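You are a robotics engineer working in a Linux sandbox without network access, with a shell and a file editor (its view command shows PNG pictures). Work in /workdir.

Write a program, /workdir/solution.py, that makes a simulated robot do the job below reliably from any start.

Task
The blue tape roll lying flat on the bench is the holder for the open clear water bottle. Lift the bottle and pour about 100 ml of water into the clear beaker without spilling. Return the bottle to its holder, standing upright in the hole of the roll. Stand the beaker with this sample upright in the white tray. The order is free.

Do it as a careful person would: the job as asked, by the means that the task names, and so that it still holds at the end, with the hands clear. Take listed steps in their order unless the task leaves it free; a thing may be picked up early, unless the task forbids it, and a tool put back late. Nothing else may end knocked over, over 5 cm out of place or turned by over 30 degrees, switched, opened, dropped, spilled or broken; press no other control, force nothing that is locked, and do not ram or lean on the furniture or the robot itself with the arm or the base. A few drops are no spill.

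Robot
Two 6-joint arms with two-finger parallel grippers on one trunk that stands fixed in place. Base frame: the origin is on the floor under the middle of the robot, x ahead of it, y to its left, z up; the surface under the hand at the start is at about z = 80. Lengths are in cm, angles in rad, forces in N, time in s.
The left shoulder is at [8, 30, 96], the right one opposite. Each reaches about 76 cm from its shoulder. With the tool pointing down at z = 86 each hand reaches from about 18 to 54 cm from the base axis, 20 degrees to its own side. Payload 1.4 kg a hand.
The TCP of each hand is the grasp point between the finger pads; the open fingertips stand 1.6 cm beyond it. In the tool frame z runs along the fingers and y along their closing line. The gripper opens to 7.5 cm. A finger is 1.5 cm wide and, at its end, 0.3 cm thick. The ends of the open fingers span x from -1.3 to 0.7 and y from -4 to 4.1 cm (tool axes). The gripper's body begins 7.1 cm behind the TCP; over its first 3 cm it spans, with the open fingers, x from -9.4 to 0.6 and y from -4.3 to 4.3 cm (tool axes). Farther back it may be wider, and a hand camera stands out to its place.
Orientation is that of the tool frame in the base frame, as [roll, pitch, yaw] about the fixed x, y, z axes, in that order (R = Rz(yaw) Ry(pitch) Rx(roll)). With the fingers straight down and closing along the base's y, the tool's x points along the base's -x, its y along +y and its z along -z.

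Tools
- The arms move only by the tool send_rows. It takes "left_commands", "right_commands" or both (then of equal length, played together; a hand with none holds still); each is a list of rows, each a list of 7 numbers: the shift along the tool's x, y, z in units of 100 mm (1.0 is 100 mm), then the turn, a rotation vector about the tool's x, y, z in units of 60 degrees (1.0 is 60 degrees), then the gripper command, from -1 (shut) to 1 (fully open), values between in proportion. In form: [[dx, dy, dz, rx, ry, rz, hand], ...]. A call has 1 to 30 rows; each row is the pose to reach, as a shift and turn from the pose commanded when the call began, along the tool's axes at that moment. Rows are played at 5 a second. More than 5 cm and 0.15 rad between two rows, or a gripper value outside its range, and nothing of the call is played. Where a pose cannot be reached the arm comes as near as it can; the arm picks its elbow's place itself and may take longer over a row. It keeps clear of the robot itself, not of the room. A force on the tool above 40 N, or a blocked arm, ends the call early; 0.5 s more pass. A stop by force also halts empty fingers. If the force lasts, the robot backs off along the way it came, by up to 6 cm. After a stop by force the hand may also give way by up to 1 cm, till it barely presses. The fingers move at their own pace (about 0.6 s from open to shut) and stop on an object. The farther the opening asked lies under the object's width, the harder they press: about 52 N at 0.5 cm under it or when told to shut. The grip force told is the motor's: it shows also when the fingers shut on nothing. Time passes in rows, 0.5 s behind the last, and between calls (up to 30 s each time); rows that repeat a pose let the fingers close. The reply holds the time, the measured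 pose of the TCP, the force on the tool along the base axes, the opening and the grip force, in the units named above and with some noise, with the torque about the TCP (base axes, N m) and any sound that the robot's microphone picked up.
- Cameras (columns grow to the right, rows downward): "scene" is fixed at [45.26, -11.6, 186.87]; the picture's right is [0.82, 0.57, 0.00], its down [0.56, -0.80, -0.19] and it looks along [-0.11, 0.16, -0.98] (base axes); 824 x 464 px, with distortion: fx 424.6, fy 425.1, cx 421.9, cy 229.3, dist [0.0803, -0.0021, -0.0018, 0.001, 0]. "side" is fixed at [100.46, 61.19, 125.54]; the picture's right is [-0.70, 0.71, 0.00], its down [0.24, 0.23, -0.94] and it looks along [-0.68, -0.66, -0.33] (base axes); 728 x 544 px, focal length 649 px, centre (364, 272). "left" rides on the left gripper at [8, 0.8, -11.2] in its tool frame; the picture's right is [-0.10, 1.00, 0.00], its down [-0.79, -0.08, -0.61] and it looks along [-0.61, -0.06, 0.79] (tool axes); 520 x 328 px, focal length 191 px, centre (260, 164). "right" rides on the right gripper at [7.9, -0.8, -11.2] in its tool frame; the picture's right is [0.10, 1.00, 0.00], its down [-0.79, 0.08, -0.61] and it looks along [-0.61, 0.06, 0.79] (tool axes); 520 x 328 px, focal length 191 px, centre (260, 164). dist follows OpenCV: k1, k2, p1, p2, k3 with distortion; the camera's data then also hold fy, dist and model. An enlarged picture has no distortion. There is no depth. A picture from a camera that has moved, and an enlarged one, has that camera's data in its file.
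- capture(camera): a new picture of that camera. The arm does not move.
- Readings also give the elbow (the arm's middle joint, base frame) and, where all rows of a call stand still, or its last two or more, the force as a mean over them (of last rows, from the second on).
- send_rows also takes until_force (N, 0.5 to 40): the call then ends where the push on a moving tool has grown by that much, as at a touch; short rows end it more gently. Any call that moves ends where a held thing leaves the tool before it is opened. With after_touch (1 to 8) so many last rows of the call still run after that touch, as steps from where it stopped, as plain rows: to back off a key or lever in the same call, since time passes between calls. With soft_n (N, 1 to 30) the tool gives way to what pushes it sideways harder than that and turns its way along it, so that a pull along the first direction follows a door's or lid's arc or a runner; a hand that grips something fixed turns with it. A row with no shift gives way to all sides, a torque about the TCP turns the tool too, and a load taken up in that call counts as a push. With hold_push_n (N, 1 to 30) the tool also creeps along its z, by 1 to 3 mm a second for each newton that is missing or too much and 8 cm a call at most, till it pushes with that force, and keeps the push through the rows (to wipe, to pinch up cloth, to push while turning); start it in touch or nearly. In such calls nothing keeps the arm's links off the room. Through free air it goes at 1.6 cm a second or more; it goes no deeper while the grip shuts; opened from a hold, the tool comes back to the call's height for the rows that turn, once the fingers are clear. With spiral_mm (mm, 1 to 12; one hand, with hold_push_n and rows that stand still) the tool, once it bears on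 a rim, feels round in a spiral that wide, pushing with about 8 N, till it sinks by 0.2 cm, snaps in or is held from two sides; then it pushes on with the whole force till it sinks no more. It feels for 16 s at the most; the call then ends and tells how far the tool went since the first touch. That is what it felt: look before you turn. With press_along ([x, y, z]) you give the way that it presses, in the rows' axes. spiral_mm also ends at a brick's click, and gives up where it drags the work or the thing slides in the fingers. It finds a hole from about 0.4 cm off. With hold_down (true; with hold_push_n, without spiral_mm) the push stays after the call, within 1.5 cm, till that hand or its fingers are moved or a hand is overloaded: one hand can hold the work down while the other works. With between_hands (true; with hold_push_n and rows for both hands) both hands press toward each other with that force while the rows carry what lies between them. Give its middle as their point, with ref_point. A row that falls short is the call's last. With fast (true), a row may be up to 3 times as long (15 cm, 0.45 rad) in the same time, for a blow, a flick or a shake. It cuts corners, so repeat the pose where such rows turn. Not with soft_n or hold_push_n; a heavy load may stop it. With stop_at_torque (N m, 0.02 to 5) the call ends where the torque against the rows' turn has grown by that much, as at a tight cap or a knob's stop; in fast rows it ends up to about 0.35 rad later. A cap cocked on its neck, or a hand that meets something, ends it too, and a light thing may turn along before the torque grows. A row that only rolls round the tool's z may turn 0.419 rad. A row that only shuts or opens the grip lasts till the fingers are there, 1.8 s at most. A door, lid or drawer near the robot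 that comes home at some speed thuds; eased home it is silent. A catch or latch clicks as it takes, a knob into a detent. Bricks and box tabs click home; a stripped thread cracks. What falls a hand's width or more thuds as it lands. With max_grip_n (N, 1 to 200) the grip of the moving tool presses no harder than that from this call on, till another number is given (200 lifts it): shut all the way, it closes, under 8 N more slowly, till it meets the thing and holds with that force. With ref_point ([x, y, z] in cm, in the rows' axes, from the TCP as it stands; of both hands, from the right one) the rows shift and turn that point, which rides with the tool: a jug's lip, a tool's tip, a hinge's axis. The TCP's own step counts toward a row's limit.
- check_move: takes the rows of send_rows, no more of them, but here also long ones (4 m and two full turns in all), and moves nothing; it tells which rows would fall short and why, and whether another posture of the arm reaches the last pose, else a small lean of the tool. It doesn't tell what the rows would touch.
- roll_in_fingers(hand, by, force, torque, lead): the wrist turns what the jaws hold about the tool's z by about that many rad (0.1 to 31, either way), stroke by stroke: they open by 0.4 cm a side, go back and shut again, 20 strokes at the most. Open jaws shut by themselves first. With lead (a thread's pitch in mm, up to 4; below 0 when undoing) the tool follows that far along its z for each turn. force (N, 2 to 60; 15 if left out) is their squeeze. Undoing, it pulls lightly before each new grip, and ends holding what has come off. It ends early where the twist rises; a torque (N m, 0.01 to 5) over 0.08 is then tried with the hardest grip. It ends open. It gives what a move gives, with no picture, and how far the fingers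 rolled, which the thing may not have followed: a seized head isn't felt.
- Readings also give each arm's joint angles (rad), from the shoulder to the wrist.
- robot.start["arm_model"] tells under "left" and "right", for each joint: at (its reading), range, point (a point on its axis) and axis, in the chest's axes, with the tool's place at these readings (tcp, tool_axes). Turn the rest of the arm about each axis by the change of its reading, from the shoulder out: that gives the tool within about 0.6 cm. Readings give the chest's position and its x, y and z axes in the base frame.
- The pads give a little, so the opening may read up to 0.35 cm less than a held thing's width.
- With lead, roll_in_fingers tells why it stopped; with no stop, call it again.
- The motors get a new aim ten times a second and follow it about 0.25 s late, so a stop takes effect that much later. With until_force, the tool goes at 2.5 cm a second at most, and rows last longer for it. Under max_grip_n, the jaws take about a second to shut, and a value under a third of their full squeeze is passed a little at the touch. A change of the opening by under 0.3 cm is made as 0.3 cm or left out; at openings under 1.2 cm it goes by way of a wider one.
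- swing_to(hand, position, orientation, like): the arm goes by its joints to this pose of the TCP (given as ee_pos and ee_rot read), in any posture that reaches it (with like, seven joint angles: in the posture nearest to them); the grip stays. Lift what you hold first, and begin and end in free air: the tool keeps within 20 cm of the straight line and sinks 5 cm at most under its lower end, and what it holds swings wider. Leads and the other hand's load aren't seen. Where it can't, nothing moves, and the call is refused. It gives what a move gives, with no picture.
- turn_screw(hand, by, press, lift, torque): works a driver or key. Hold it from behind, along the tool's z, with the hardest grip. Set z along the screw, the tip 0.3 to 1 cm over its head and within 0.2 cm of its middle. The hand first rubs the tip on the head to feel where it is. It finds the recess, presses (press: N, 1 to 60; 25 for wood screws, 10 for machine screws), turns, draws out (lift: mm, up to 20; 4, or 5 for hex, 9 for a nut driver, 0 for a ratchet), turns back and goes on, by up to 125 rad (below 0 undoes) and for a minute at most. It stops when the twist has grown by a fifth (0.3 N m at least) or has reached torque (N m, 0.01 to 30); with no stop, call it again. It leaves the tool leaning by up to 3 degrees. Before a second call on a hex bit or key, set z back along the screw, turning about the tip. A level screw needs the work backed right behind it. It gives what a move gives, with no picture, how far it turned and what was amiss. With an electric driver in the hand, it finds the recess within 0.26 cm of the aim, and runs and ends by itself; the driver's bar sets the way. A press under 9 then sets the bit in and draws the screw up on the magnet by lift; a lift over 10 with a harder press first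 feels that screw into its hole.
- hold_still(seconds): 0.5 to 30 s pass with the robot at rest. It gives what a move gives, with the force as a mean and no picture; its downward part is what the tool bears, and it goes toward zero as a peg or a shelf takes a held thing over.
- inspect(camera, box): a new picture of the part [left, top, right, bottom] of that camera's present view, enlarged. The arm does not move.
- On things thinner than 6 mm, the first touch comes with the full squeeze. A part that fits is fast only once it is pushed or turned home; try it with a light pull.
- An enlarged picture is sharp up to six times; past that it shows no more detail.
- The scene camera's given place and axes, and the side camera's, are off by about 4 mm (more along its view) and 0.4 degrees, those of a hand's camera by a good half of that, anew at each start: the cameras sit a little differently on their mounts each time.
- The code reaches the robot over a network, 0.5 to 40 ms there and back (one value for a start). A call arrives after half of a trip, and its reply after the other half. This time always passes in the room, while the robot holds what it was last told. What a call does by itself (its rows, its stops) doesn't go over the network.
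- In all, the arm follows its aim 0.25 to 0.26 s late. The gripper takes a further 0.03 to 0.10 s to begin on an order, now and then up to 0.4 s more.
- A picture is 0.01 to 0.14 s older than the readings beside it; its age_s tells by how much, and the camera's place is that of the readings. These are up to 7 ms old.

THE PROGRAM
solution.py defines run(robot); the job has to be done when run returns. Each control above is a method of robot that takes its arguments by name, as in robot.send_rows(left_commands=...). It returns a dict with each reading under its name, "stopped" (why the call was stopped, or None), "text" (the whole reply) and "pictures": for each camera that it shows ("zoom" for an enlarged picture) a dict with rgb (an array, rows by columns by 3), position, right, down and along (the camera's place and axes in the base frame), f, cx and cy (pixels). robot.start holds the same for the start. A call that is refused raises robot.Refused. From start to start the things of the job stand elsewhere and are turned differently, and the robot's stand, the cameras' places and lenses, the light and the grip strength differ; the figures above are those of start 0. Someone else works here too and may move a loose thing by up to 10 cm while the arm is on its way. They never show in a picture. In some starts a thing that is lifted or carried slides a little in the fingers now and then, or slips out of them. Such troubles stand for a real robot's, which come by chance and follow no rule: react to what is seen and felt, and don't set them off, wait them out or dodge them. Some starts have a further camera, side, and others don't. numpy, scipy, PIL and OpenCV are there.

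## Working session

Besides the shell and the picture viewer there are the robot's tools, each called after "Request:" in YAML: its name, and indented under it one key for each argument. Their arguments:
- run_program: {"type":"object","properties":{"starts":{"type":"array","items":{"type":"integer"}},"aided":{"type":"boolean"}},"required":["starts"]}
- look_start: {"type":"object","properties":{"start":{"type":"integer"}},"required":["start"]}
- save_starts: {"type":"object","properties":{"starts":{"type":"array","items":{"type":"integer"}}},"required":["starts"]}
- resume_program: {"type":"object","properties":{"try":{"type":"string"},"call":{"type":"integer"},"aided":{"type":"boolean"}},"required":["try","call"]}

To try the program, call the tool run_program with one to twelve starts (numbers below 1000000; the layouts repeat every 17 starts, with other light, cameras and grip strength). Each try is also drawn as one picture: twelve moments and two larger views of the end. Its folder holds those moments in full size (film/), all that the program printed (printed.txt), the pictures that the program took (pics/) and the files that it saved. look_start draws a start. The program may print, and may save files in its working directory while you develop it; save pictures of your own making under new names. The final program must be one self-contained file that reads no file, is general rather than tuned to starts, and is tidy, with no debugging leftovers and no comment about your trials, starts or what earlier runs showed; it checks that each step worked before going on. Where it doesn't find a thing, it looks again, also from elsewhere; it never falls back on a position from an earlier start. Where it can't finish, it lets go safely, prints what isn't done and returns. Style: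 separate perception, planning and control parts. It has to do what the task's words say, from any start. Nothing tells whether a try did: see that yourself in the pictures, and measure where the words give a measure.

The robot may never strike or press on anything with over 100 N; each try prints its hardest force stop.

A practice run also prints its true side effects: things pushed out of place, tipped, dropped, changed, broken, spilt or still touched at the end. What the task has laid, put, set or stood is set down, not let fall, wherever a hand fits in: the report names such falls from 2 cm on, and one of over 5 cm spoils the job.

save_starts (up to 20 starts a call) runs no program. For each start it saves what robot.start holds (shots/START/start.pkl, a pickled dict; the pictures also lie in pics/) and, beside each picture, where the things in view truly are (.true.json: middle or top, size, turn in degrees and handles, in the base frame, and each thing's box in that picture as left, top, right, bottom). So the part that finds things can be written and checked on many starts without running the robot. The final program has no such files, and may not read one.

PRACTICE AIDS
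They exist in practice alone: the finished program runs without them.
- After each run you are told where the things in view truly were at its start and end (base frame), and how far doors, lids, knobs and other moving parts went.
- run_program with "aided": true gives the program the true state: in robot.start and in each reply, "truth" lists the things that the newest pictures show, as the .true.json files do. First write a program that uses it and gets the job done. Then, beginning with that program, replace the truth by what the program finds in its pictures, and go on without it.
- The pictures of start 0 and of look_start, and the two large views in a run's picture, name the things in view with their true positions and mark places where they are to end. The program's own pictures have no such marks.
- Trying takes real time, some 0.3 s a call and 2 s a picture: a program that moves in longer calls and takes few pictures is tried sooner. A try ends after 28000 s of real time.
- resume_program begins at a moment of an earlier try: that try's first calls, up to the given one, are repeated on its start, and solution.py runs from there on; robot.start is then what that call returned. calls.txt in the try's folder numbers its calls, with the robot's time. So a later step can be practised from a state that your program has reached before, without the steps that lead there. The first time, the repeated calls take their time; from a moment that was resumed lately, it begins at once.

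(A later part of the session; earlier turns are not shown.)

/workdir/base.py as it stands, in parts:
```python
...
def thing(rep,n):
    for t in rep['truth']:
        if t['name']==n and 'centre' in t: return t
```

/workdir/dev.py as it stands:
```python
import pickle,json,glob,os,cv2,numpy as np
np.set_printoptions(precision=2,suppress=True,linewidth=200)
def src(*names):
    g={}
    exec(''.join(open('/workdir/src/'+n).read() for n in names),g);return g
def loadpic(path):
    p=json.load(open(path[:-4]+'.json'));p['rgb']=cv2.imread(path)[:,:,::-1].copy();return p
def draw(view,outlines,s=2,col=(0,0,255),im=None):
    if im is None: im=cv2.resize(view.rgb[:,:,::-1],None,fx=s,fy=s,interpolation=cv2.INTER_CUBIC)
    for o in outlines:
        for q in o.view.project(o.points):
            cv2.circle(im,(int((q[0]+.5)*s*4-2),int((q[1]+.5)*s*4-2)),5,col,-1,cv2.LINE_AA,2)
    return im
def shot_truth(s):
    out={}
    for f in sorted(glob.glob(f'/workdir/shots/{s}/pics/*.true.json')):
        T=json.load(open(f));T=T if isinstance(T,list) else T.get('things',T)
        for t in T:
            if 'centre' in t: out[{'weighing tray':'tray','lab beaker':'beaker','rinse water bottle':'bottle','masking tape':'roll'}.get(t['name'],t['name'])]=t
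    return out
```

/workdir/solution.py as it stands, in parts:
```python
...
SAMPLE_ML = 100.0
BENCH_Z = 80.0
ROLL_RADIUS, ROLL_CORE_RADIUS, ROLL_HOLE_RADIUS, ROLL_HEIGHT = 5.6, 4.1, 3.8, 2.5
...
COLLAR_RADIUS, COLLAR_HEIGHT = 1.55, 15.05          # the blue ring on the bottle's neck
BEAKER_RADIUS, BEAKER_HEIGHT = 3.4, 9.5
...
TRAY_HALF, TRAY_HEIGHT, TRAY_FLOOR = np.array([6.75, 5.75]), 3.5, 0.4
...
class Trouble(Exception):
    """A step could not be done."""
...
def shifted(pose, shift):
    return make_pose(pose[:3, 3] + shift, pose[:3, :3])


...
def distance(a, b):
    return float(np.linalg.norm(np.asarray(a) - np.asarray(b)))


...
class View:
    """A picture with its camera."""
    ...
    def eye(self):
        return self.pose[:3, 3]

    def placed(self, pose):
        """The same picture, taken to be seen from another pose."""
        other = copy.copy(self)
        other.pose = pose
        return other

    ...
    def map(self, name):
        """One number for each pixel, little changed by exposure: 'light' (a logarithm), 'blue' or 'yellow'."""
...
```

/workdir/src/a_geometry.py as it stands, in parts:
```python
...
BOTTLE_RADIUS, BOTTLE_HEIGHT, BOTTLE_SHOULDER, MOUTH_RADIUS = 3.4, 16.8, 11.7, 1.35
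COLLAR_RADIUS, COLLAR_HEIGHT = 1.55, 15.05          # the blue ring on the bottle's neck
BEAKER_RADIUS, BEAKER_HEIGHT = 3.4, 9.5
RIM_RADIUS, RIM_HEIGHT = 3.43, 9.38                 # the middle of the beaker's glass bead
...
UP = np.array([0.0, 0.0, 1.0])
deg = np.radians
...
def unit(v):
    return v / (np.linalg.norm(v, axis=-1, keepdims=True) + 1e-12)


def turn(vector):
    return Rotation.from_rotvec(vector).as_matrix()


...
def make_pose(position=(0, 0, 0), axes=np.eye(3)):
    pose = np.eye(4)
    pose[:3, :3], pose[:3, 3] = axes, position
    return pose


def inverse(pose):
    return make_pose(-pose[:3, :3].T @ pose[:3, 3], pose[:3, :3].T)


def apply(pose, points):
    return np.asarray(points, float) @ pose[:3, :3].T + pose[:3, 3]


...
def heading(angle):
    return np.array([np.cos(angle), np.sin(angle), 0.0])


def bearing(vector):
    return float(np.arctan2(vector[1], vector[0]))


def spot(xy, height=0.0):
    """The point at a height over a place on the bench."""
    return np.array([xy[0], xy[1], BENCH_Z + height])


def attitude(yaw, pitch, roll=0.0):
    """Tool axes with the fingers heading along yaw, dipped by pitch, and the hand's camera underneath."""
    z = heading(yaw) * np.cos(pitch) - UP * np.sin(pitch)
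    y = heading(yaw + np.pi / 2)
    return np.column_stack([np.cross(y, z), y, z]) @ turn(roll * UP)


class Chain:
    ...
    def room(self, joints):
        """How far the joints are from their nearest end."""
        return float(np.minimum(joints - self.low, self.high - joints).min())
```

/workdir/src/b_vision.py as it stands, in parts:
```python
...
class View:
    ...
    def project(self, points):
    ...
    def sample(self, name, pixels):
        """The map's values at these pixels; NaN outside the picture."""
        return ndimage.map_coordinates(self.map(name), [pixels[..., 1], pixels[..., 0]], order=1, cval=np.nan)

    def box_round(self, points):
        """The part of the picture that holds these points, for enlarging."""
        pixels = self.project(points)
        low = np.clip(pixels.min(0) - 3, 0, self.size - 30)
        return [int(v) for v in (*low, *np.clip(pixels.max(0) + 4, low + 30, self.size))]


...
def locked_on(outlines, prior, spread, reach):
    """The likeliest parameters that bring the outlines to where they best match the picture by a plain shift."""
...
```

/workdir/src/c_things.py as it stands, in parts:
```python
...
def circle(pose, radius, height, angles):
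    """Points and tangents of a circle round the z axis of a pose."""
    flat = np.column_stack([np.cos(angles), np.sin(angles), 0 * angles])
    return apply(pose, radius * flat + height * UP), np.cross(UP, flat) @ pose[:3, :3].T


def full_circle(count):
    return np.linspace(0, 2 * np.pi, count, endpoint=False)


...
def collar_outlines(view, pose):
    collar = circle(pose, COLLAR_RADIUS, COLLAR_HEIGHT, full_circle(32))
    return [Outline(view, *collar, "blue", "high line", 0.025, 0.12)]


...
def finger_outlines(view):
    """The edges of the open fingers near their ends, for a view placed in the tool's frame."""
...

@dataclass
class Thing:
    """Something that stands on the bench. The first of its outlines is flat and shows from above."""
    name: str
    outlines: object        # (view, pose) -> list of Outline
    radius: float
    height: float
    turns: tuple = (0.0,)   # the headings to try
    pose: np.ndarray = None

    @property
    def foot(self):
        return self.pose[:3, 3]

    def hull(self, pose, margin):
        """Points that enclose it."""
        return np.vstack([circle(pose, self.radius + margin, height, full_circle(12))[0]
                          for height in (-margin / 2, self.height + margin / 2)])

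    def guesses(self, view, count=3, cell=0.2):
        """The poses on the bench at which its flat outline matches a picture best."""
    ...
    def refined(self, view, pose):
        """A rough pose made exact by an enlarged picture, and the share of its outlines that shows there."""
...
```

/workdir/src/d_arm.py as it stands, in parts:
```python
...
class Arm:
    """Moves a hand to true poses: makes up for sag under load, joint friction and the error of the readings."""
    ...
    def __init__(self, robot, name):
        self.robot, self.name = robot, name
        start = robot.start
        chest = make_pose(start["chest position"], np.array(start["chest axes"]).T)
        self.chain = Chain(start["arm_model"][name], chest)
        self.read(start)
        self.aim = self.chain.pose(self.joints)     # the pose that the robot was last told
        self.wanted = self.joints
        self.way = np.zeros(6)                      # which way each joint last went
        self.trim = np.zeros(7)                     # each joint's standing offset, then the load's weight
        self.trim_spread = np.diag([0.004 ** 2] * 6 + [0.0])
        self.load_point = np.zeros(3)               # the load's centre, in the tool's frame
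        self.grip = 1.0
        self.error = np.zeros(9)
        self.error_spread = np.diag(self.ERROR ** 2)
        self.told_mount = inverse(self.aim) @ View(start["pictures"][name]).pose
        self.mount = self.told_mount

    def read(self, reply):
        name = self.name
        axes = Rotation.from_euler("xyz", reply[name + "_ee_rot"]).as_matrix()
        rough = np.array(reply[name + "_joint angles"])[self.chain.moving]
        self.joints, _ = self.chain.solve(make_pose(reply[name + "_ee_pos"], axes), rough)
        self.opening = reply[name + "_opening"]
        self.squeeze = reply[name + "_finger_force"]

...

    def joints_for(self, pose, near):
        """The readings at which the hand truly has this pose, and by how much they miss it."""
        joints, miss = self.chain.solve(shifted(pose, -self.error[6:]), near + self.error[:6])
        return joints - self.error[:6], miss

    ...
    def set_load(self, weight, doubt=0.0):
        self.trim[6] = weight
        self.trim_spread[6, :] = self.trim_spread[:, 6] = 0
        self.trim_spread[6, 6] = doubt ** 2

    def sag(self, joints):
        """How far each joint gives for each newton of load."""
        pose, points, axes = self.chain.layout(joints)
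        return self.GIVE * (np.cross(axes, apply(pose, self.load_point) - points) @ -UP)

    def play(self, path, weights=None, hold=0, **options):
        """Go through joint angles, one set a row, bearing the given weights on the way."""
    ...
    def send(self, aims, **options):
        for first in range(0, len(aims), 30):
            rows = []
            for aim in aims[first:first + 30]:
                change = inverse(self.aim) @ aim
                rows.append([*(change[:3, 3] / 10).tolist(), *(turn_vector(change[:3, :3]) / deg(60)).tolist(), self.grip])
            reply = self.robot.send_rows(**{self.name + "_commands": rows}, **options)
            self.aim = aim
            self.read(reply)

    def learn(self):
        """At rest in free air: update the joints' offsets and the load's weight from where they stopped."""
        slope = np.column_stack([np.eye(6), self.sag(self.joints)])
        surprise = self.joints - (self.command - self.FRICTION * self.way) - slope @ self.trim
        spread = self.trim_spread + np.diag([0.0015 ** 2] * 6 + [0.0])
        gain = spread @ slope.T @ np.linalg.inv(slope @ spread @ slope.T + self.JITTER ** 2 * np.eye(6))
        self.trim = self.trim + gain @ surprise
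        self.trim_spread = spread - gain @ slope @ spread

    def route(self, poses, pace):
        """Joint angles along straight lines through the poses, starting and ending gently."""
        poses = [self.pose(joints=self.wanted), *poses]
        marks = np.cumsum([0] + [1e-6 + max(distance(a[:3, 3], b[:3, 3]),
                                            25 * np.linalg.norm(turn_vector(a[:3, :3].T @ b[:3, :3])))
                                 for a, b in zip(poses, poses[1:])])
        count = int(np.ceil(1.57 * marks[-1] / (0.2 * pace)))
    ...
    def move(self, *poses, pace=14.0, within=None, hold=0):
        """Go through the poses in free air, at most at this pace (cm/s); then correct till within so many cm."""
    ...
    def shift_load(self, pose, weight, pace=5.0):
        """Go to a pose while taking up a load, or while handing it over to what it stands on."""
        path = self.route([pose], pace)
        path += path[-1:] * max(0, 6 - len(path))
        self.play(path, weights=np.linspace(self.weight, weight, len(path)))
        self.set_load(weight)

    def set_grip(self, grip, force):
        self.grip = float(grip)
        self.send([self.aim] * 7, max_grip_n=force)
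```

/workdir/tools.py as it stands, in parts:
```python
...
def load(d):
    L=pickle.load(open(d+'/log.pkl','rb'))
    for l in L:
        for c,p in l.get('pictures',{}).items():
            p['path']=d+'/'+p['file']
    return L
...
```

View /workdir/v/a.png

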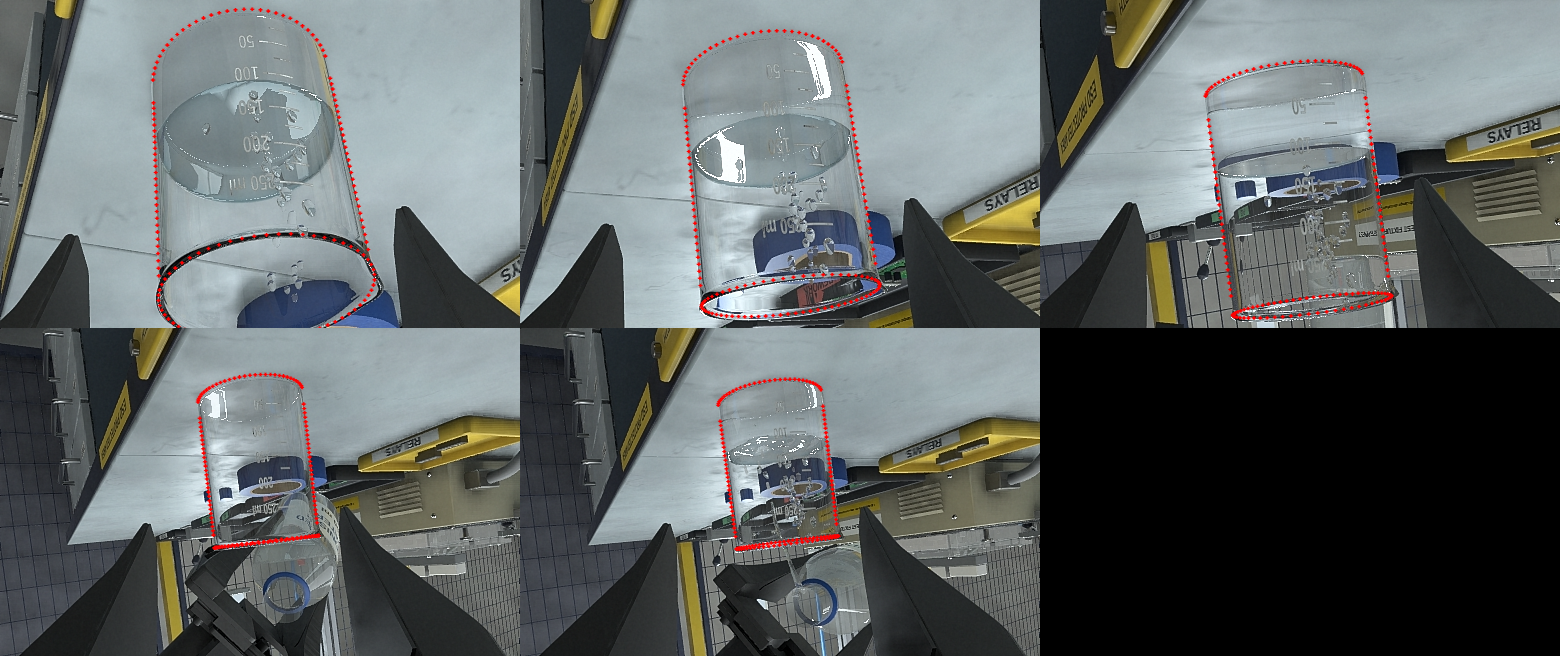

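View /workdir/v/b.png

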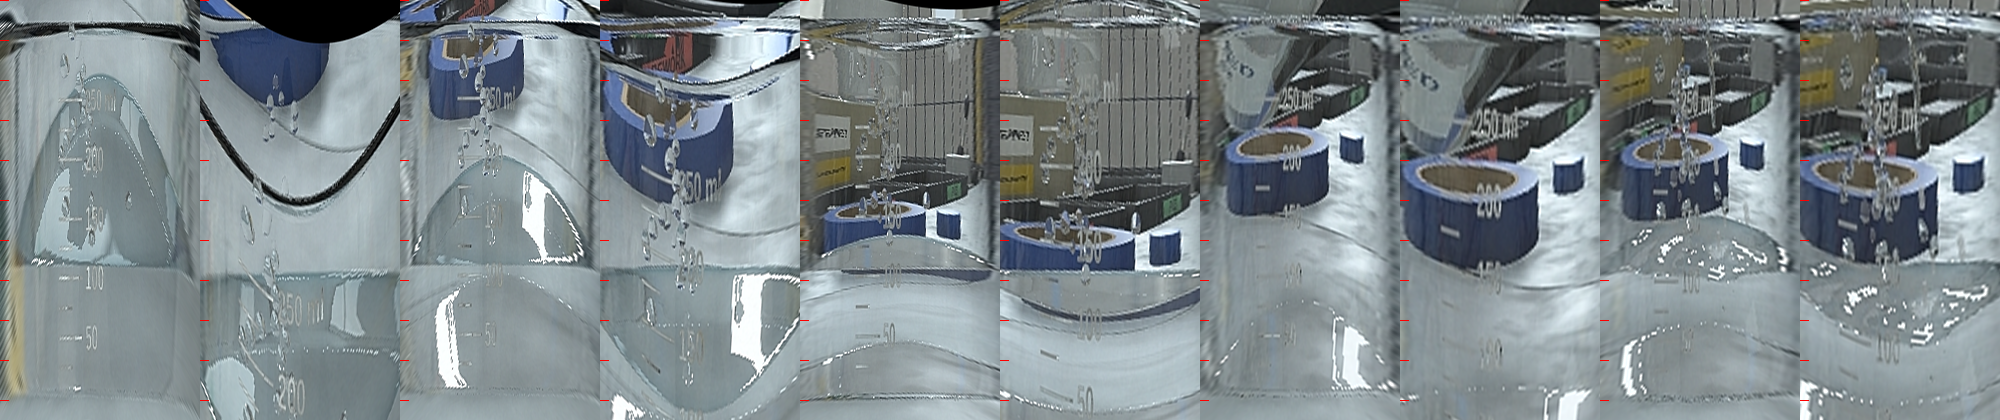

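```bash
cd /workdir && cat >> src/c_things.py <<'E'


def water_seen(view, beaker):
    """The volume in the beaker, from the edge of the water's darker surface on both walls, and how plain that is."""
    heights, answers = np.arange(-0.5, 7.0, 0.025), []
    for wall, way in ((0.0, -1), (np.pi, 1)):
        angles = bearing(view.eye - beaker[:3, 3]) + wall + np.linspace(-1.15, 1.15, 60)
        points = circle(beaker, BEAKER_BORE, 0, angles)[0] + heights[:, None, None] * UP
        light = view.sample("light", view.project(points))
        rise = np.nan_to_num(10 * way * ndimage.gaussian_filter1d(light, 4, axis=0, order=1))
        answers.append(np.clip(rise / 0.08, -0.3, 1).mean(1))
    score = ndimage.gaussian_filter1d(sum(ndimage.maximum_filter1d(a, 5) for a in answers) / 2, 2)
    best = np.argmax(score)
    return max(0.0, (heights[best] - BEAKER_FLOOR) * np.pi * BEAKER_BORE ** 2), float(score[best])
E
sed -i 's/^BEAKER_RADIUS, BEAKER_HEIGHT = 3.4, 9.5/BEAKER_RADIUS, BEAKER_BORE, BEAKER_HEIGHT, BEAKER_FLOOR = 3.4, 3.26, 9.5, 0.1/' src/a_geometry.py
cat > src/e_plan.py <<'E'


# ======================================================================================================
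# Planning: poses for the hands
# ======================================================================================================

BOTTLE_GRASP = (7.5, deg(24))       # height of the fingers on it, and their dip
BEAKER_GRASP = (6.5, deg(45))
POUR_DIP = deg(38)
HAND_CORNERS = np.array([[x, side * y, z] for side in (1, -1) for x, y, z in (
    (0, 4.1, 1.6), (0.6, 5.2, -2.5), (0.6, 6.4, -6.5), (-4.5, 6.4, -6.5), (-9, 6.4, -6.5), (0.6, 2, -9),
    (4.5, 1.5, -12), (9, 1.5, -11.2))])


def clearance(points, things):
    """The least gap between some points and the things on the bench."""
    gaps = [np.maximum(np.linalg.norm(points[:, :2] - thing.foot[:2], axis=1) - thing.radius,
                       points[:, 2] - thing.foot[2] - thing.height).min() for thing in things if thing.pose is not None]
    return min(gaps, default=np.inf)


def best_yaw(arm, target, poses_at, avoid=(), cost=lambda yaw: 0.0, offsets=range(-50, 51, 5)):
    """The heading for the hand, as near as may be to that of the arm, whose poses are in reach and clear of things."""
    def total(offset):
        yaw, penalty, joints = arm.heading_to(target) + deg(offset), abs(offset), arm.wanted
        for pose in poses_at(yaw):
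            joints, miss = arm.joints_for(pose, joints)
            penalty += 1000 * miss + 600 * max(0.0, 0.15 - arm.chain.room(joints))
            penalty += 30 * max(0.0, 1.5 - clearance(apply(pose, HAND_CORNERS), avoid))
        return penalty + cost(yaw)

    return arm.heading_to(target) + deg(min(offsets, key=total))


def grasp_pose(thing, grasp, yaw, back=0.0, up=0.0, more_dip=0.0):
    height, dip = grasp
    return make_pose(thing.foot + (height + up) * UP - back * heading(yaw), attitude(yaw, dip + more_dip))


def carrying_pose(held, foot, yaw):
    """The hand's pose that has a held thing upright with its foot at a point."""
    return make_pose(foot, turn(yaw * UP)) @ inverse(held)


def watching_pose(arm, target, yaw, height, away, dip):
    """The hand's pose that has its camera at a height over the bench and so far from a thing."""
    axes = attitude(yaw, dip)
    return make_pose(spot(target, height) - away * heading(yaw) - axes @ arm.mount[:3, 3], axes)


def pouring_pose(arm, held, beaker, tilt, swing):
    """The hand's pose that tips the bottle by so much, its lip coming down over the beaker's near half as it tips.

    The wrist rolls it toward the other arm's side; swing turns the hand away from the arm's own heading.
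    """
    share = min(1.0, tilt / deg(62))
    dip = BOTTLE_GRASP[1] + share * (POUR_DIP - BOTTLE_GRASP[1])
    rolls = arm.side * np.linspace(0, 2.4, 60)
    tilts = np.arccos(np.clip([(attitude(0, dip, roll) @ held[:3, 2])[2] for roll in rolls], -1, 1))
    roll = np.interp(tilt, np.maximum.accumulate(tilts), rolls)
    over_rim = BEAKER_HEIGHT + 1.7 + 4.0 * np.cos(tilt)
    over_bench = 5.2 + BOTTLE_HEIGHT * np.cos(tilt) + (BOTTLE_RADIUS - MOUTH_RADIUS) * np.sin(tilt)
    yaw = arm.heading_to(beaker) + swing
    for _ in range(3):
        lip = spot(beaker, max(over_rim, over_bench)) + (1.2 + 9 * (1 - share)) * heading(yaw + arm.side * deg(90))
        axes = attitude(yaw, dip, roll)
        along = axes @ held[:3, 2]
        mouth = lip + MOUTH_RADIUS * unit(UP - along * along[2])
        pose = make_pose(mouth - axes @ apply(held, BOTTLE_HEIGHT * UP), axes)
        yaw = arm.heading_to(apply(pose, arm.wrist)) + swing
    return pose
E
python3 - <<'E'
s=open('/workdir/src/d_arm.py').read()
s=s.replace('''        self.read(start)
''','''        self.side = np.sign(self.chain.points[0, 1])                            # 1 for left, -1 for right
        self.wrist = apply(inverse(self.chain.tool), self.chain.points[-1])     # in the tool's frame
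        self.read(start)
''')
s=s.replace('''    def joints_for''','''    def heading_to(self, point):
        return bearing(point - self.chain.points[0])

    def joints_for''')
open('/workdir/src/d_arm.py','w').write(s)
E
cat > t4.py <<'E'
from dev import *
g=src('a_geometry.py','b_vision.py','c_things.py','d_arm.py','e_plan.py');globals().update(g)
class Rb: start=pickle.load(open('shots/0/start.pkl','rb'))
R,L=Arm(Rb,'right'),Arm(Rb,'left');print(R.wrist,R.chain.points[0],R.chain.low,R.chain.high)
P='runs/007_start0/pics/';K=make_pose(spot((44.6,-1.1)))
b=Thing('b',None,3.4,16.8,pose=make_pose(spot((58,-19))));y=R.heading_to(b.foot)
held=inverse(grasp_pose(b,BOTTLE_GRASP,y))@make_pose(b.foot,turn(y*UP))
prof=[(3.4,z) for z in np.arange(0,11.8,.5)]+[(np.interp(z,[11.7,15],[3.4,1.4]),z) for z in np.arange(11.7,15,.2)]+[(1.7,15.05),(1.4,16),(1.4,16.8)]
body=np.vstack([circle(held,r,z,full_circle(48))[0] for r,z in prof])
fing=np.array([[x,s*y_,z] for s in(1,-1) for x in np.linspace(-9,.6,12) for y_ in np.linspace(3.3,6,5) for z in(-5.8,-7)]+[[x,s*(3.3+2.7*u*w),1.6-7.4*u] for s in(1,-1) for u in np.linspace(0,1,10) for w in(0,1) for x in np.linspace(-.7-8.3*u**2,.6,8)])
def gap(pts,k,r=3.95):
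    dr=np.hypot(*(pts[:,:2]-k[:2]).T)-r;dz=pts[:,2]-89.5
    return np.where((dr>0)&(dz>0),np.hypot(dr,dz),np.maximum(dr,dz)).min()
for th in(10,20,30,40,50,56,62,68,72,76,80,85,90,96):
    T=pouring_pose(R,held,K[:3,3],deg(th),0);q,m=R.joints_for(T,R.wanted)
    print(th,'bottle gap %.1f fingers %.1f low %.1f'%(gap(apply(T,body),K[:3,3]),gap(apply(T,fing),K[:3,3]),apply(T,body)[:,2].min()-80),q,round(m,2),apply(T@held,16.8*UP)-K[:3,3])
for k in((41,-8),(52,6),(42,10),(33,-12),(60,15)):
  print(k,[(sw,round(R.chain.room(q),2),round(m,1)) for sw in(-20,-10,0,10,20) for q,m in[R.joints_for(pouring_pose(R,held,spot(k),deg(97),deg(sw)),R.joints_for(pouring_pose(R,held,spot(k),deg(50),deg(sw)),R.wanted)[0])]])
for k in((41,-8),(52,-5),(42,10),(34,15),(60,-14),(36,20),(30,26),(57,15)):
    t=Thing('k',None,3.6,9.5,pose=make_pose(spot(k)))
    f1=lambda y:[watching_pose(L,t.foot,y,18,24,deg(55)),watching_pose(L,t.foot,y,24,24,deg(60))]
    f2=lambda y:[grasp_pose(t,BEAKER_GRASP,y,10,9),grasp_pose(t,BEAKER_GRASP,y,8,0),grasp_pose(t,BEAKER_GRASP,y)]
    out=[]
    for f in(f1,f2):
        y=best_yaw(L,t.foot,f);out+=[round(np.degrees(y-L.heading_to(t.foot))),[(round(L.chain.room(q),2),round(m,1)) for q,m in(L.joints_for(p,L.wanted) for p in f(y))]]
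    print(k,*out)
for k in((43,-24),(43,-14),(58,-19),(35,-22),(66,-12)):
    t=Thing('k',None,3.6,9.5,pose=make_pose(spot(k)))
    f=lambda y:[grasp_pose(t,BOTTLE_GRASP,y,10,13,deg(22)),grasp_pose(t,BOTTLE_GRASP,y,8,2),grasp_pose(t,BOTTLE_GRASP,y)]
    y=best_yaw(R,t.foot,f);print(k,round(np.degrees(y-R.heading_to(t.foot))),[(round(R.chain.room(q),2),round(m,1)) for q,m in(R.joints_for(p,R.wanted) for p in f(y))])
print(shot_truth(0).keys(),[ (t['name'],t['size'],t['centre']) for t in shot_truth(12).values() if 'relay' in t['name'] or 'test' in t['name']])
E
python3 t4.py
```

```text
[ -4.4    0.01 -13.09] [  6.   -30.    91.89] [-2.58 -1.54  0.03 -1.54  0.03 -2.06] [3.02 2.06 3.05 1.54 3.11 2.06]
10 bottle gap 4.8 fingers 4.8 low 5.2 [ 0.41  0.16  2.25 -0.39  1.55 -0.2 ] 0.0 [ 3.98 -9.23 22.34]
20 bottle gap 5.2 fingers 5.0 low 5.2 [ 0.43  0.16  2.22 -0.31  1.55 -0.39] 0.0 [ 3.53 -7.79 22.15]
30 bottle gap 5.2 fingers 4.9 low 5.2 [ 0.45  0.18  2.18 -0.25  1.56 -0.59] 0.0 [ 3.03 -6.32 21.45]
40 bottle gap 4.6 fingers 4.4 low 5.2 [ 0.47  0.21  2.15 -0.2   1.56 -0.79] 0.0 [ 2.48 -4.83 20.26]
50 bottle gap 3.5 fingers 3.6 low 5.2 [ 0.49  0.25  2.11 -0.17  1.56 -1.  ] 0.0 [ 1.87 -3.32 18.6 ]
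56 bottle gap 2.5 fingers 2.9 low 5.2 [ 0.51  0.28  2.09 -0.16  1.56 -1.13] 0.0 [ 1.46 -2.42 17.41]
62 bottle gap 1.4 fingers 2.0 low 5.2 [ 0.52  0.31  2.07 -0.14  1.57 -1.27] 0.0 [ 1.01 -1.52 16.09]
68 bottle gap 1.0 fingers 1.4 low 5.2 [ 0.52  0.34  2.07 -0.18  1.57 -1.4 ] 0.0 [ 0.96 -1.4  14.65]
72 bottle gap 0.7 fingers 1.1 low 5.3 [ 0.52  0.36  2.07 -0.2   1.57 -1.49] 0.0 [ 0.91 -1.32 13.72]
76 bottle gap 0.8 fingers 1.2 low 6.1 [ 0.53  0.37  2.06 -0.2   1.57 -1.59] 0.0 [ 0.86 -1.25 13.48]
80 bottle gap 0.8 fingers 1.3 low 7.0 [ 0.53  0.38  2.05 -0.19  1.57 -1.68] 0.0 [ 0.8  -1.17 13.22]
85 bottle gap 0.9 fingers 1.3 low 8.0 [ 0.53  0.38  2.03 -0.18  1.57 -1.8 ] 0.0 [ 0.71 -1.1  12.89]
90 bottle gap 0.8 fingers 1.2 low 9.2 [ 0.54  0.39  2.02 -0.18  1.57 -1.93] 0.0 [ 0.62 -1.03 12.55]
96 bottle gap 0.8 fingers 1.2 low 9.3 [ 0.55  0.4   2.   -0.17  1.57 -2.06] 0.59 [ 0.49 -0.97 12.12]
(41, -8) [(-20, 0.18, 0.0), (-10, 0.06, 0.0), (0, 0.0, 1.2), (10, 0.0, 3.5), (20, 0.0, 6.0)]
(52, 6) [(-20, 0.18, 0.0), (-10, 0.06, 0.0), (0, 0.0, 1.1), (10, 0.0, 3.5), (20, 0.0, 5.9)]
(42, 10) [(-20, 0.18, 0.0), (-10, 0.06, 0.0), (0, 0.0, 1.1), (10, 0.0, 3.5), (20, 0.0, 5.9)]
(33, -12) [(-20, 0.19, 0.0), (-10, 0.06, 0.0), (0, 0.0, 1.2), (10, 0.0, 3.7), (20, 0.0, 6.1)]
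(60, 15) [(-20, 0.16, 2.0), (-10, 0.05, 2.1), (0, 0.0, 3.1), (10, 0.0, 5.1), (20, 0.0, 7.5)]
(41, -8) 0 [(1.08, 0.0), (0.76, 0.0)] 0 [(1.03, 0.0), (0.9, 0.0), (1.29, 0.0)]
(52, -5) 0 [(1.01, 0.0), (0.68, 0.0)] 0 [(1.22, 0.0), (1.19, 0.0), (1.3, 0.0)]
(42, 10) 0 [(0.75, 0.0), (0.75, 0.0)] 0 [(0.68, 0.0), (0.48, 0.0), (0.79, 0.0)]
(34, 15) 0 [(0.52, 0.0), (0.59, 0.0)] 0 [(0.49, 0.0), (0.19, 0.0), (0.43, 0.0)]
(60, -14) -5 [(0.64, 0.0), (0.0, 2.1)] 0 [(0.96, 0.0), (1.06, 0.0), (0.06, 2.8)]
(36, 20) 0 [(0.52, 0.0), (0.59, 0.0)] 0 [(0.49, 0.0), (0.19, 0.0), (0.42, 0.0)]
(30, 26) 0 [(0.45, 0.0), (0.36, 0.0)] -20 [(0.45, 0.0), (0.16, 0.0), (0.24, 0.0)]
(57, 15) 0 [(1.07, 0.0), (0.75, 0.0)] 0 [(1.09, 0.0), (0.97, 0.0), (1.37, 0.0)]
(43, -24) 15 [(0.85, 0.0), (0.14, 0.0), (0.34, 0.0)]
(43, -14) 0 [(0.86, 0.0), (0.16, 0.0), (0.42, 0.0)]
(58, -19) 0 [(1.03, 0.0), (0.64, 0.0), (0.94, 0.0)]
(35, -22) -30 [(0.48, 0.0), (0.23, 0.0), (0.19, 0.0)]
(66, -12) 0 [(0.92, 0.0), (1.04, 0.0), (1.17, 0.0)]Traceback (most recent call last):
  File "/workdir/t4.py", line 31, in <module>
    print(shot_truth(0).keys(),[ (t['name'],t['size'],t['centre']) for t in shot_truth(12).values() if 'relay' in t['name'] or 'test' in t['name']])
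                                            ~^^^^^^^^
KeyError: 'size'
```

```bash
cd /workdir && sed -i 's/BEAKER_HEIGHT + 1.7 + 4.0/BEAKER_HEIGHT + 2.2 + 4.0/' src/e_plan.py && python3 - <<'E'
s=open('src/c_things.py').read()
s=s.replace('''    outlines: object        # (view, pose) -> list of Outline
''','''    outlines: object        # (view, pose) -> list of Outline, as it shows from afar,
    near_outlines: object   # to a hand that reaches for it,
    held_outlines: object   # and to the hand that holds it
''')
open('src/c_things.py','w').write(s)
s=open('src/d_arm.py').read()
s=s.replace('''        self.told_mount = inverse(self.aim) @ View(start["pictures"][name]).pose
        self.mount = self.told_mount
''','''        self.held = None                            # the pose of what it holds, in the tool's frame
        self.lens = View(start["pictures"][name])
        self.mount = camera_mount(self.lens.placed(inverse(self.aim) @ self.lens.pose))
''')
s=s.replace('''            reply = self.robot.send_rows(**{self.name + "_commands": rows}, **options)
            self.aim = aim
            self.read(reply)
''','''            reply = self.robot.send_rows(**{self.name + "_commands": rows}, **options)
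            self.aim = aim
            self.read(reply)
            if reply["stopped"] or any("out of reach" in key for key in reply):
                self.start_afresh()
                raise Trouble(f"the {self.name} arm was stopped: {reply['stopped'] or 'out of reach'}")

    def start_afresh(self):
        """After a move that ended early: take it that the arm was last told to be where it is."""
        if not self.holds():
            self.held = None
            self.set_load(0.0)
        self.wanted, self.way = self.joints, np.zeros(6)
        self.aim = self.chain.pose(self.joints - self.trim[:6] - self.weight * self.sag(self.joints))
        self.trim_spread[:6, :6] += 0.02 ** 2 * np.eye(6)

    def holds(self):
        return self.grip < 0 and 5.8 < self.opening < 7.4
''')
s+='''
    def look(self, points=None):
        """A picture from the hand's camera, enlarged round the given points."""
        if points is None:
            reply = self.robot.capture(camera=self.name)
        else:
            box = self.lens.placed(self.pose() @ self.mount).box_round(points)
            reply = self.robot.inspect(camera=self.name, box=box)
        self.read(reply)
        return View(reply["pictures"][self.name if points is None else "zoom"]).placed(self.pose() @ self.mount)

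    def calibrate(self, view, things, search=0.0):
        """Learn the error of the readings from things at known places; False if the first of them is not there."""
        def outlines(error):
            seen_from = view.placed(self.pose(error) @ self.mount)
            return [outline for thing in things for outline in thing.near_outlines(seen_from, thing.pose)]

        own = len(things[0].near_outlines(view, things[0].pose))
        spread = self.error_spread + np.diag((0.15 * self.ERROR) ** 2)
        start = locked_on(lambda error: outlines(error)[:own], self.error, spread, search) if search else None
        fit = fit_outlines(outlines, self.error, spread, [1.2, 0.9] * bool(search) + [0.6, 0.4, 0.25, 0.2], start)
        if np.mean(fit.seen[:own]) < 0.25:
            return False
        self.error, self.error_spread = fit.values, fit.spread
        return True

    def review_hold(self, view, thing):
        """See how the thing now sits in the fingers."""
        def slid(values):
            return make_pose(values[:3], turn(values[3:])) @ self.held

        fit = fit_outlines(lambda values: thing.held_outlines(view, self.pose() @ slid(values)), np.zeros(6),
                           np.diag([0.5, 0.1, 0.3, 0.015, 0.05, 0.015]) ** 2, [0.8, 0.6, 0.4, 0.25, 0.2])
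        if np.mean(fit.seen) > 0.35:
            self.held = slid(fit.values)
'''
open('src/d_arm.py','w').write(s)
s=open('src/c_things.py').read()
s=s.replace('''@dataclass
class Thing:''','''def camera_mount(view):
    """The pose of a hand's camera in the tool's frame, corrected by where the open fingers show in its picture."""
    fit = fit_outlines(lambda shift: finger_outlines(view.placed(shifted(view.pose, shift))), np.zeros(3),
                       0.2 ** 2 * np.eye(3), [0.6, 0.4, 0.2, 0.2])
    return shifted(view.pose, fit.values) if min(fit.seen) > 0.5 else view.pose


@dataclass
class Thing:''')
open('src/c_things.py','w').write(s)
E
cat > src/f_job.py <<'E'


# ======================================================================================================
# Control: the job
# ======================================================================================================

class Job:
    def __init__(self, robot):
        self.robot = robot
        self.scene = View(robot.start["pictures"]["scene"])
        self.pourer, self.helper = Arm(robot, "right"), Arm(robot, "left")
        self.roll = Thing("tape roll", roll_outlines, roll_outlines, None, ROLL_RADIUS, ROLL_HEIGHT)
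        self.bottle = Thing("bottle", collar_outlines, collar_outlines, bottle_body_outlines, BOTTLE_RADIUS, BOTTLE_HEIGHT)
        self.beaker = Thing("beaker", rim_outlines, beaker_outlines, beaker_outlines, BEAKER_RADIUS + 0.5, BEAKER_HEIGHT)
        self.tray = Thing("tray", tray_outlines, tray_outlines, None, 9.0, TRAY_HEIGHT, tuple(deg(range(0, 180, 5))))
        self.volume = 0.0

    # ---- looking from above ----

    def close_look(self, thing, pose):
        reply = self.robot.inspect(camera="scene", box=self.scene.box_round(thing.hull(pose, 2.5)))
        return thing.refined(View(reply["pictures"]["zoom"]), pose)

    def still_there(self, thing):
        pose, seen = self.close_look(thing, thing.pose)
        return seen > 0.3 and distance(pose[:3, 3], thing.foot) < 0.3

    def find(self, *things):
        view = View(self.robot.capture(camera="scene")["pictures"]["scene"])
        for thing in things:
            for guess in thing.guesses(view):
                pose, seen = self.close_look(thing, guess)
                if seen > 0.5:
                    thing.pose = pose
                    break
            else:
                raise Trouble(f"the {thing.name} is not to be seen")

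    # ---- moves that both hands make ----

    def park(self, arm):
        here = arm.pose()
        above = make_pose(spot(here[:3, 3] - 2 * heading(arm.heading_to(here[:3, 3])), 20),
                          attitude(arm.heading_to(here[:3, 3]), min(deg(75), np.arcsin(-here[2, 2]))))
        rest = make_pose([28, 40 * arm.side, BENCH_Z + 21], attitude(0.4 * arm.side, deg(60)))
        arm.move(above, rest)

    def grasp(self, arm, thing, style, landmarks, avoid, weight, force):
        yaw = best_yaw(arm, thing.foot, lambda yaw: [grasp_pose(thing, style, yaw, back) for back in (8, 4, 0)], avoid)
        arm.move(grasp_pose(thing, style, yaw, 10, thing.height + 4 - style[0], deg(50) - style[1]))
        if not self.still_there(thing):
            raise Trouble(f"the {thing.name} has been moved")
        points = np.vstack([t.hull(t.pose, 4) for t in landmarks])
        if not arm.calibrate(arm.look(points), landmarks, search=4.0):
            raise Trouble(f"the {arm.name} hand does not see the {thing.name}")
        for back, up, within in ((8, 2, None), (5, 0, 0.2), (2.5, 0, 0.12)):
            arm.move(grasp_pose(thing, style, yaw, back, up), pace=8, within=within)
            points = np.vstack([t.hull(t.pose, 1) for t in landmarks])
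            if not arm.calibrate(arm.look(points), landmarks):
                raise Trouble(f"the {thing.name} has been moved")
        arm.move(grasp_pose(thing, style, yaw, 2.5), pace=4, within=0.12)
        arm.move(grasp_pose(thing, style, yaw), pace=4)
        arm.set_grip(-1, force)
        if not arm.holds():
            raise Trouble(f"the fingers missed the {thing.name}")
        arm.held = inverse(arm.pose()) @ make_pose(thing.foot, turn(yaw * UP))
        arm.held[1, 3] -= apply(arm.held, style[0] * UP)[1]
        arm.load_point = apply(arm.held, 0.6 * style[0] * UP)
        arm.review_hold(arm.look(thing.hull(arm.pose() @ arm.held, 1)), thing)
        here = arm.pose()
        arm.shift_load(shifted(here, 0.5 * UP), weight)
        arm.set_load(weight, 0.5)
        arm.move(shifted(here, 4 * UP), pace=4, within=0.3)
        arm.review_hold(arm.look(thing.hull(arm.pose() @ arm.held, 1)), thing)
        arm.move(shifted(here, 7 * UP), pace=6)

    def set_down(self, arm, foot, yaw):
        arm.play(arm.route([carrying_pose(arm.held, foot + 0.8 * UP, yaw)], pace=3))
        arm.shift_load(carrying_pose(arm.held, foot - 0.3 * UP, yaw), 0.0)
        return (arm.pose() @ arm.held)[2, 3] - foot[2] < 1.2

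    def let_go(self, arm):
        arm.set_grip(1, 30)
        arm.held = None
        arm.learn()
        here = arm.pose()
        back = -unit(here[:3, 2] * [1, 1, 0])
        arm.wanted = arm.joints
        arm.move(shifted(here, 3 * back + 0.5 * UP), shifted(here, 8 * back + 3 * UP), pace=5)

    # ---- the steps ----

    def watch_beaker(self):
        arm, beaker = self.helper, self.beaker

        def stations(yaw):
            return [watching_pose(arm, beaker.foot, yaw, *station) for station in ((24, 24, deg(60)), (18, 24, deg(55)))]

        def hidden(yaw):
            sight = beaker.foot + np.linspace(3.5, 7, 4)[:, None] * -heading(yaw)
            return 10 * max(0.0, -clearance(sight, [self.tray]))

        high, low = stations(best_yaw(arm, beaker.foot, stations, cost=hidden, offsets=range(-40, 16, 5)))
        arm.move(high)
        if not self.still_there(beaker):
            raise Trouble("the beaker has been moved")
        if not arm.calibrate(arm.look(beaker.hull(beaker.pose, 5)), [beaker], search=4.0):
            raise Trouble("the left hand does not see the beaker")
        arm.move(low, within=0.3)
        for points in (np.vstack([beaker.hull(beaker.pose, 2), self.roll.hull(self.roll.pose, 2)]), beaker.hull(beaker.pose, 1)):
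            if not arm.calibrate(arm.look(points), [beaker, self.roll]):
                raise Trouble("the beaker has been moved")

    def watch_pour(self):
        """Where the bottle's neck is against where it is thought to be, and how much water is in the beaker."""
        bottle = self.pourer.pose() @ self.pourer.held
        view = self.helper.look(np.vstack([self.beaker.hull(self.beaker.pose, 0.5),
                                           circle(bottle, 3.0, COLLAR_HEIGHT, full_circle(8))[0]]))
        fit = fit_outlines(lambda shift: collar_outlines(view, shifted(bottle, shift)), np.zeros(3), 0.6 ** 2 * np.eye(3),
                           [0.5, 0.3, 0.2], locked_on(lambda shift: collar_outlines(view, shifted(bottle, shift)),
                                                      np.zeros(3), np.eye(3), 2.5))
        return (fit.values if fit.seen[0] > 0.4 else None), water_seen(view, self.beaker.pose)

    def pour(self):
        arm, foot = self.pourer, self.beaker.foot
        radial = arm.heading_to(foot)
        swing = best_yaw(arm, foot, lambda yaw: [pouring_pose(arm, arm.held, foot, deg(t), yaw - radial) for t in (50, 94)],
                         offsets=range(-30, 31, 5)) - radial
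        off = np.zeros(3)

        def pose(tilt):
            return shifted(pouring_pose(arm, arm.held, foot, deg(tilt), swing), -off)

        arm.move(*map(pose, (8, 20, 32, 44, 56)), pace=10, within=0.3)
        tilt = 56
        while tilt < 96:
            seen_off, (volume, score) = self.watch_pour()
            off = off if seen_off is None else seen_off
            if score > 0.3:
                arm.trim[6] -= (volume - self.volume) * 0.0098
                self.volume = volume
            if self.volume > SAMPLE_ML - 5:
                break
            tilt += 6 if tilt < 66 else np.clip(0.7 * (SAMPLE_ML - self.volume) / 15, 0.3, 2.2)
            arm.move(pose(tilt), pace=6, hold=10 * (tilt > 66))
        arm.move(*map(pose, (tilt - 10, 62)), pace=12, hold=10)
        self.watch_pour()
        arm.move(*map(pose, (56, 44, 32, 20, 8)), pace=10)
        self.helper.look(self.beaker.hull(self.beaker.pose, 0.3))

    def return_bottle(self):
        arm, roll = self.pourer, self.roll
        yaw = best_yaw(arm, roll.foot, lambda yaw: [carrying_pose(arm.held, roll.foot, yaw)], [self.beaker])
        arm.move(carrying_pose(arm.held, roll.foot + 7 * UP, yaw), pace=10)
        if not self.still_there(roll):
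            raise Trouble("the roll has been moved")
        for height in (4.5, 3.4):
            arm.move(carrying_pose(arm.held, roll.foot + height * UP, yaw), pace=5, within=0.12)
            view = arm.look(np.vstack([roll.hull(roll.pose, 0.5), self.bottle.hull(arm.pose() @ arm.held, 0)[:12] + 6 * UP]))
            if not arm.calibrate(view, [roll]):
                raise Trouble("the roll has been moved")
            arm.review_hold(view.placed(arm.pose() @ arm.mount), self.bottle)
        arm.move(carrying_pose(arm.held, roll.foot + 3.2 * UP, yaw), pace=4, within=0.1)
        if not self.set_down(arm, roll.foot, yaw):
            raise Trouble("the bottle does not go into the roll")
        self.let_go(arm)

    def stand_beaker(self):
        arm, tray = self.helper, self.tray
        floor = tray.foot + TRAY_FLOOR * UP
        yaw = best_yaw(arm, floor, lambda yaw: [carrying_pose(arm.held, floor + up * UP, yaw) for up in (6, 0)])
        arm.move(carrying_pose(arm.held, floor + 6 * UP, yaw), pace=8, within=0.3)
        if not self.still_there(tray):
            raise Trouble("the tray has been moved")
        arm.review_hold(arm.look(), self.beaker)
        arm.move(carrying_pose(arm.held, floor + 2.5 * UP, yaw), pace=5, within=0.2)
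        if not self.set_down(arm, floor, yaw):
            raise Trouble("the beaker does not come down in the tray")
        self.let_go(arm)

    def do(self):
        for arm in (self.pourer, self.helper):
            self.park(arm)
        self.find(self.roll, self.bottle, self.beaker, self.tray)
        self.watch_beaker()
        self.grasp(self.pourer, self.bottle, BOTTLE_GRASP, [self.roll, self.bottle], [self.beaker], 2.7, 40)
        self.pour()
        self.return_bottle()
        self.park(self.pourer)
        self.grasp(self.helper, self.beaker, BEAKER_GRASP, [self.beaker], [self.bottle, self.tray], 2.0, 25)
        self.stand_beaker()
        self.park(self.helper)
        self.find(self.roll, self.bottle, self.beaker, self.tray)


def run(robot):
    try:
        Job(robot).do()
    except Trouble as trouble:
        print("Not done:", trouble)
E
cat > harness.py <<'E'


# ---- development harness (never part of the final program) ----
import pickle as _pk, sys as _sys
class _Rec:
    def __init__(s, r):
        s._r=r; s.start=r.start; s.Refused=r.Refused; s.log=[('start',{},s._strip(r.start))]; s.pos={}
    def _strip(s,rep):
        d={k:v for k,v in rep.items() if k!='pictures'}
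        d['pictures']={c:{k:v for k,v in p.items() if k!='rgb'} for c,p in rep.get('pictures',{}).items()}
        return d
    def __getattr__(s,n):
        def call(**kw):
            rep=getattr(s._r,n)(**kw); s.log.append((n,kw,s._strip(rep)))
            if rep.get('stopped'): note('STOP',rep['stopped'])
            extra=[l for l in rep['text'].split('\n') if 'sound' in l or 'heard' in l or 'reach' in l]
            if extra: note('TEXT',extra)
            for t in rep.get('truth',[]):
                if 'centre' in t and t['name'] in _N.values():
                    old=s.pos.get(t['name']);s.pos[t['name']]=t['centre']
                    if old and n!='send_rows' and distance(old,t['centre'])>1.5 and t['foot_top_z'][0]<80.1: note('MOVED?',t['name'],old,t['centre'])
            return rep
        return call
_R=None;_J=None;_X=[]
_N={'tape roll':'masking tape','bottle':'rinse water bottle','beaker':'lab beaker','tray':'weighing tray'}
def truth(name):
    for n,kw,rep in _R.log[::-1]:
        for t in rep.get('truth',[]):
            if t['name']==_N[name] and 'centre' in t: return t
def note(*a):
    with np.printoptions(precision=2,suppress=True,linewidth=200):
        print(f'[{len(_R.log)-1}]',*[round(float(v),2) if isinstance(v,(float,np.floating)) else v for v in a],file=open('trace.txt','a'))
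def _vs(name,P):
    t=truth(name)
    if not t: return ''
    h={'bottle':8.4,'beaker':4.75}.get(name,0);d=apply(P,h*UP)-t['centre']
    return f"vs[{d[0]:+.2f} {d[1]:+.2f}"+(f" {d[2]:+.2f}] tilt {np.degrees(np.arccos(min(1,P[2,2]))):.1f}/{t['tilt']}" if h else ']')
_last=[None]
_fo=fit_outlines
def fit_outlines(*a,**k):
    _last[0]=_fo(*a,**k);return _last[0]
def _wrap(cls,name,after):
    if not hasattr(cls,name): return
    f=getattr(cls,name)
    def g(s,*a,**k):
        r=f(s,*a,**k);after(s,r,*a,**k);return r
    setattr(cls,name,g)
def _keep(tag,view,**k): _X.append(dict(tag=tag,call=len(_R.log)-1,pose=view.pose,**k))
_wrap(Job,'close_look',lambda s,r,t,p:note('scene',t.name,r[0][:2,3],r[1],_vs(t.name,r[0])))
def _cal(s,r,view,things,search=0):
    note('cal',s.name,things[0].name,r,np.array(_last[0].seen),np.degrees(s.error[:6]),s.pose()[:3,3]-s.pose(np.zeros(9))[:3,3],'d',(s.pose()@s.mount)[:3,3]-view.eye)
    _keep('cal',view,after=s.pose()@s.mount,things={t.name:t.pose for t in things},ok=r)
_wrap(Arm,'calibrate',_cal)
def _rev(s,r,view,thing):
    f=_last[0];note('hold',thing.name,np.array(f.seen),f.values[:3],np.degrees(f.values[3:]),'W',s.weight,'open',s.opening,_vs(thing.name,s.pose()@s.held))
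    _keep('hold',view,name=thing.name,thing=s.pose()@s.held,hand=s.pose())
_wrap(Arm,'review_hold',_rev)
_ws=water_seen
def water_seen(view,beaker,*a,**k):
    r=_ws(view,beaker,*a,**k);P=_J.pourer.pose()@_J.pourer.held if _J.pourer.held is not None else np.eye(4)
    _keep('water',view,beaker=beaker,bottle=P);return r
_wrap(Job,'watch_pour',lambda s,r,*a:note('pour t',_R.log[-1][2]['time'],*[np.array(x) if isinstance(x,tuple) else x for x in r],'W',s.pourer.weight,_vs('bottle',s.pourer.pose()@s.pourer.held)))
_wrap(Job,'set_down',lambda s,r,arm,foot,yaw:note('down',r,(arm.pose()@arm.held)[:3,3]-foot))
_wrap(Job,'__init__',lambda s,r,robot:globals().__setitem__('_J',s))
_run=run
def run(robot):
    global _R
    _R=_Rec(robot)
    try: _run(_R)
    finally: _pk.dump(_R.log,open('log.pkl','wb'));_pk.dump(_X,open('views.pkl','wb'))
E
cat > mk.sh <<'E'
#!/bin/bash
cd /workdir; cat src/[a-f]_*.py > final.py
if [ "$1" = final ]; then cp final.py solution.py; else cat final.py harness.py > solution.py; fi
python3 -c "import ast;ast.parse(open('/workdir/solution.py').read())" && wc -l final.py
E
chmod +x mk.sh; ./mk.sh
```

```text
924 final.py
```

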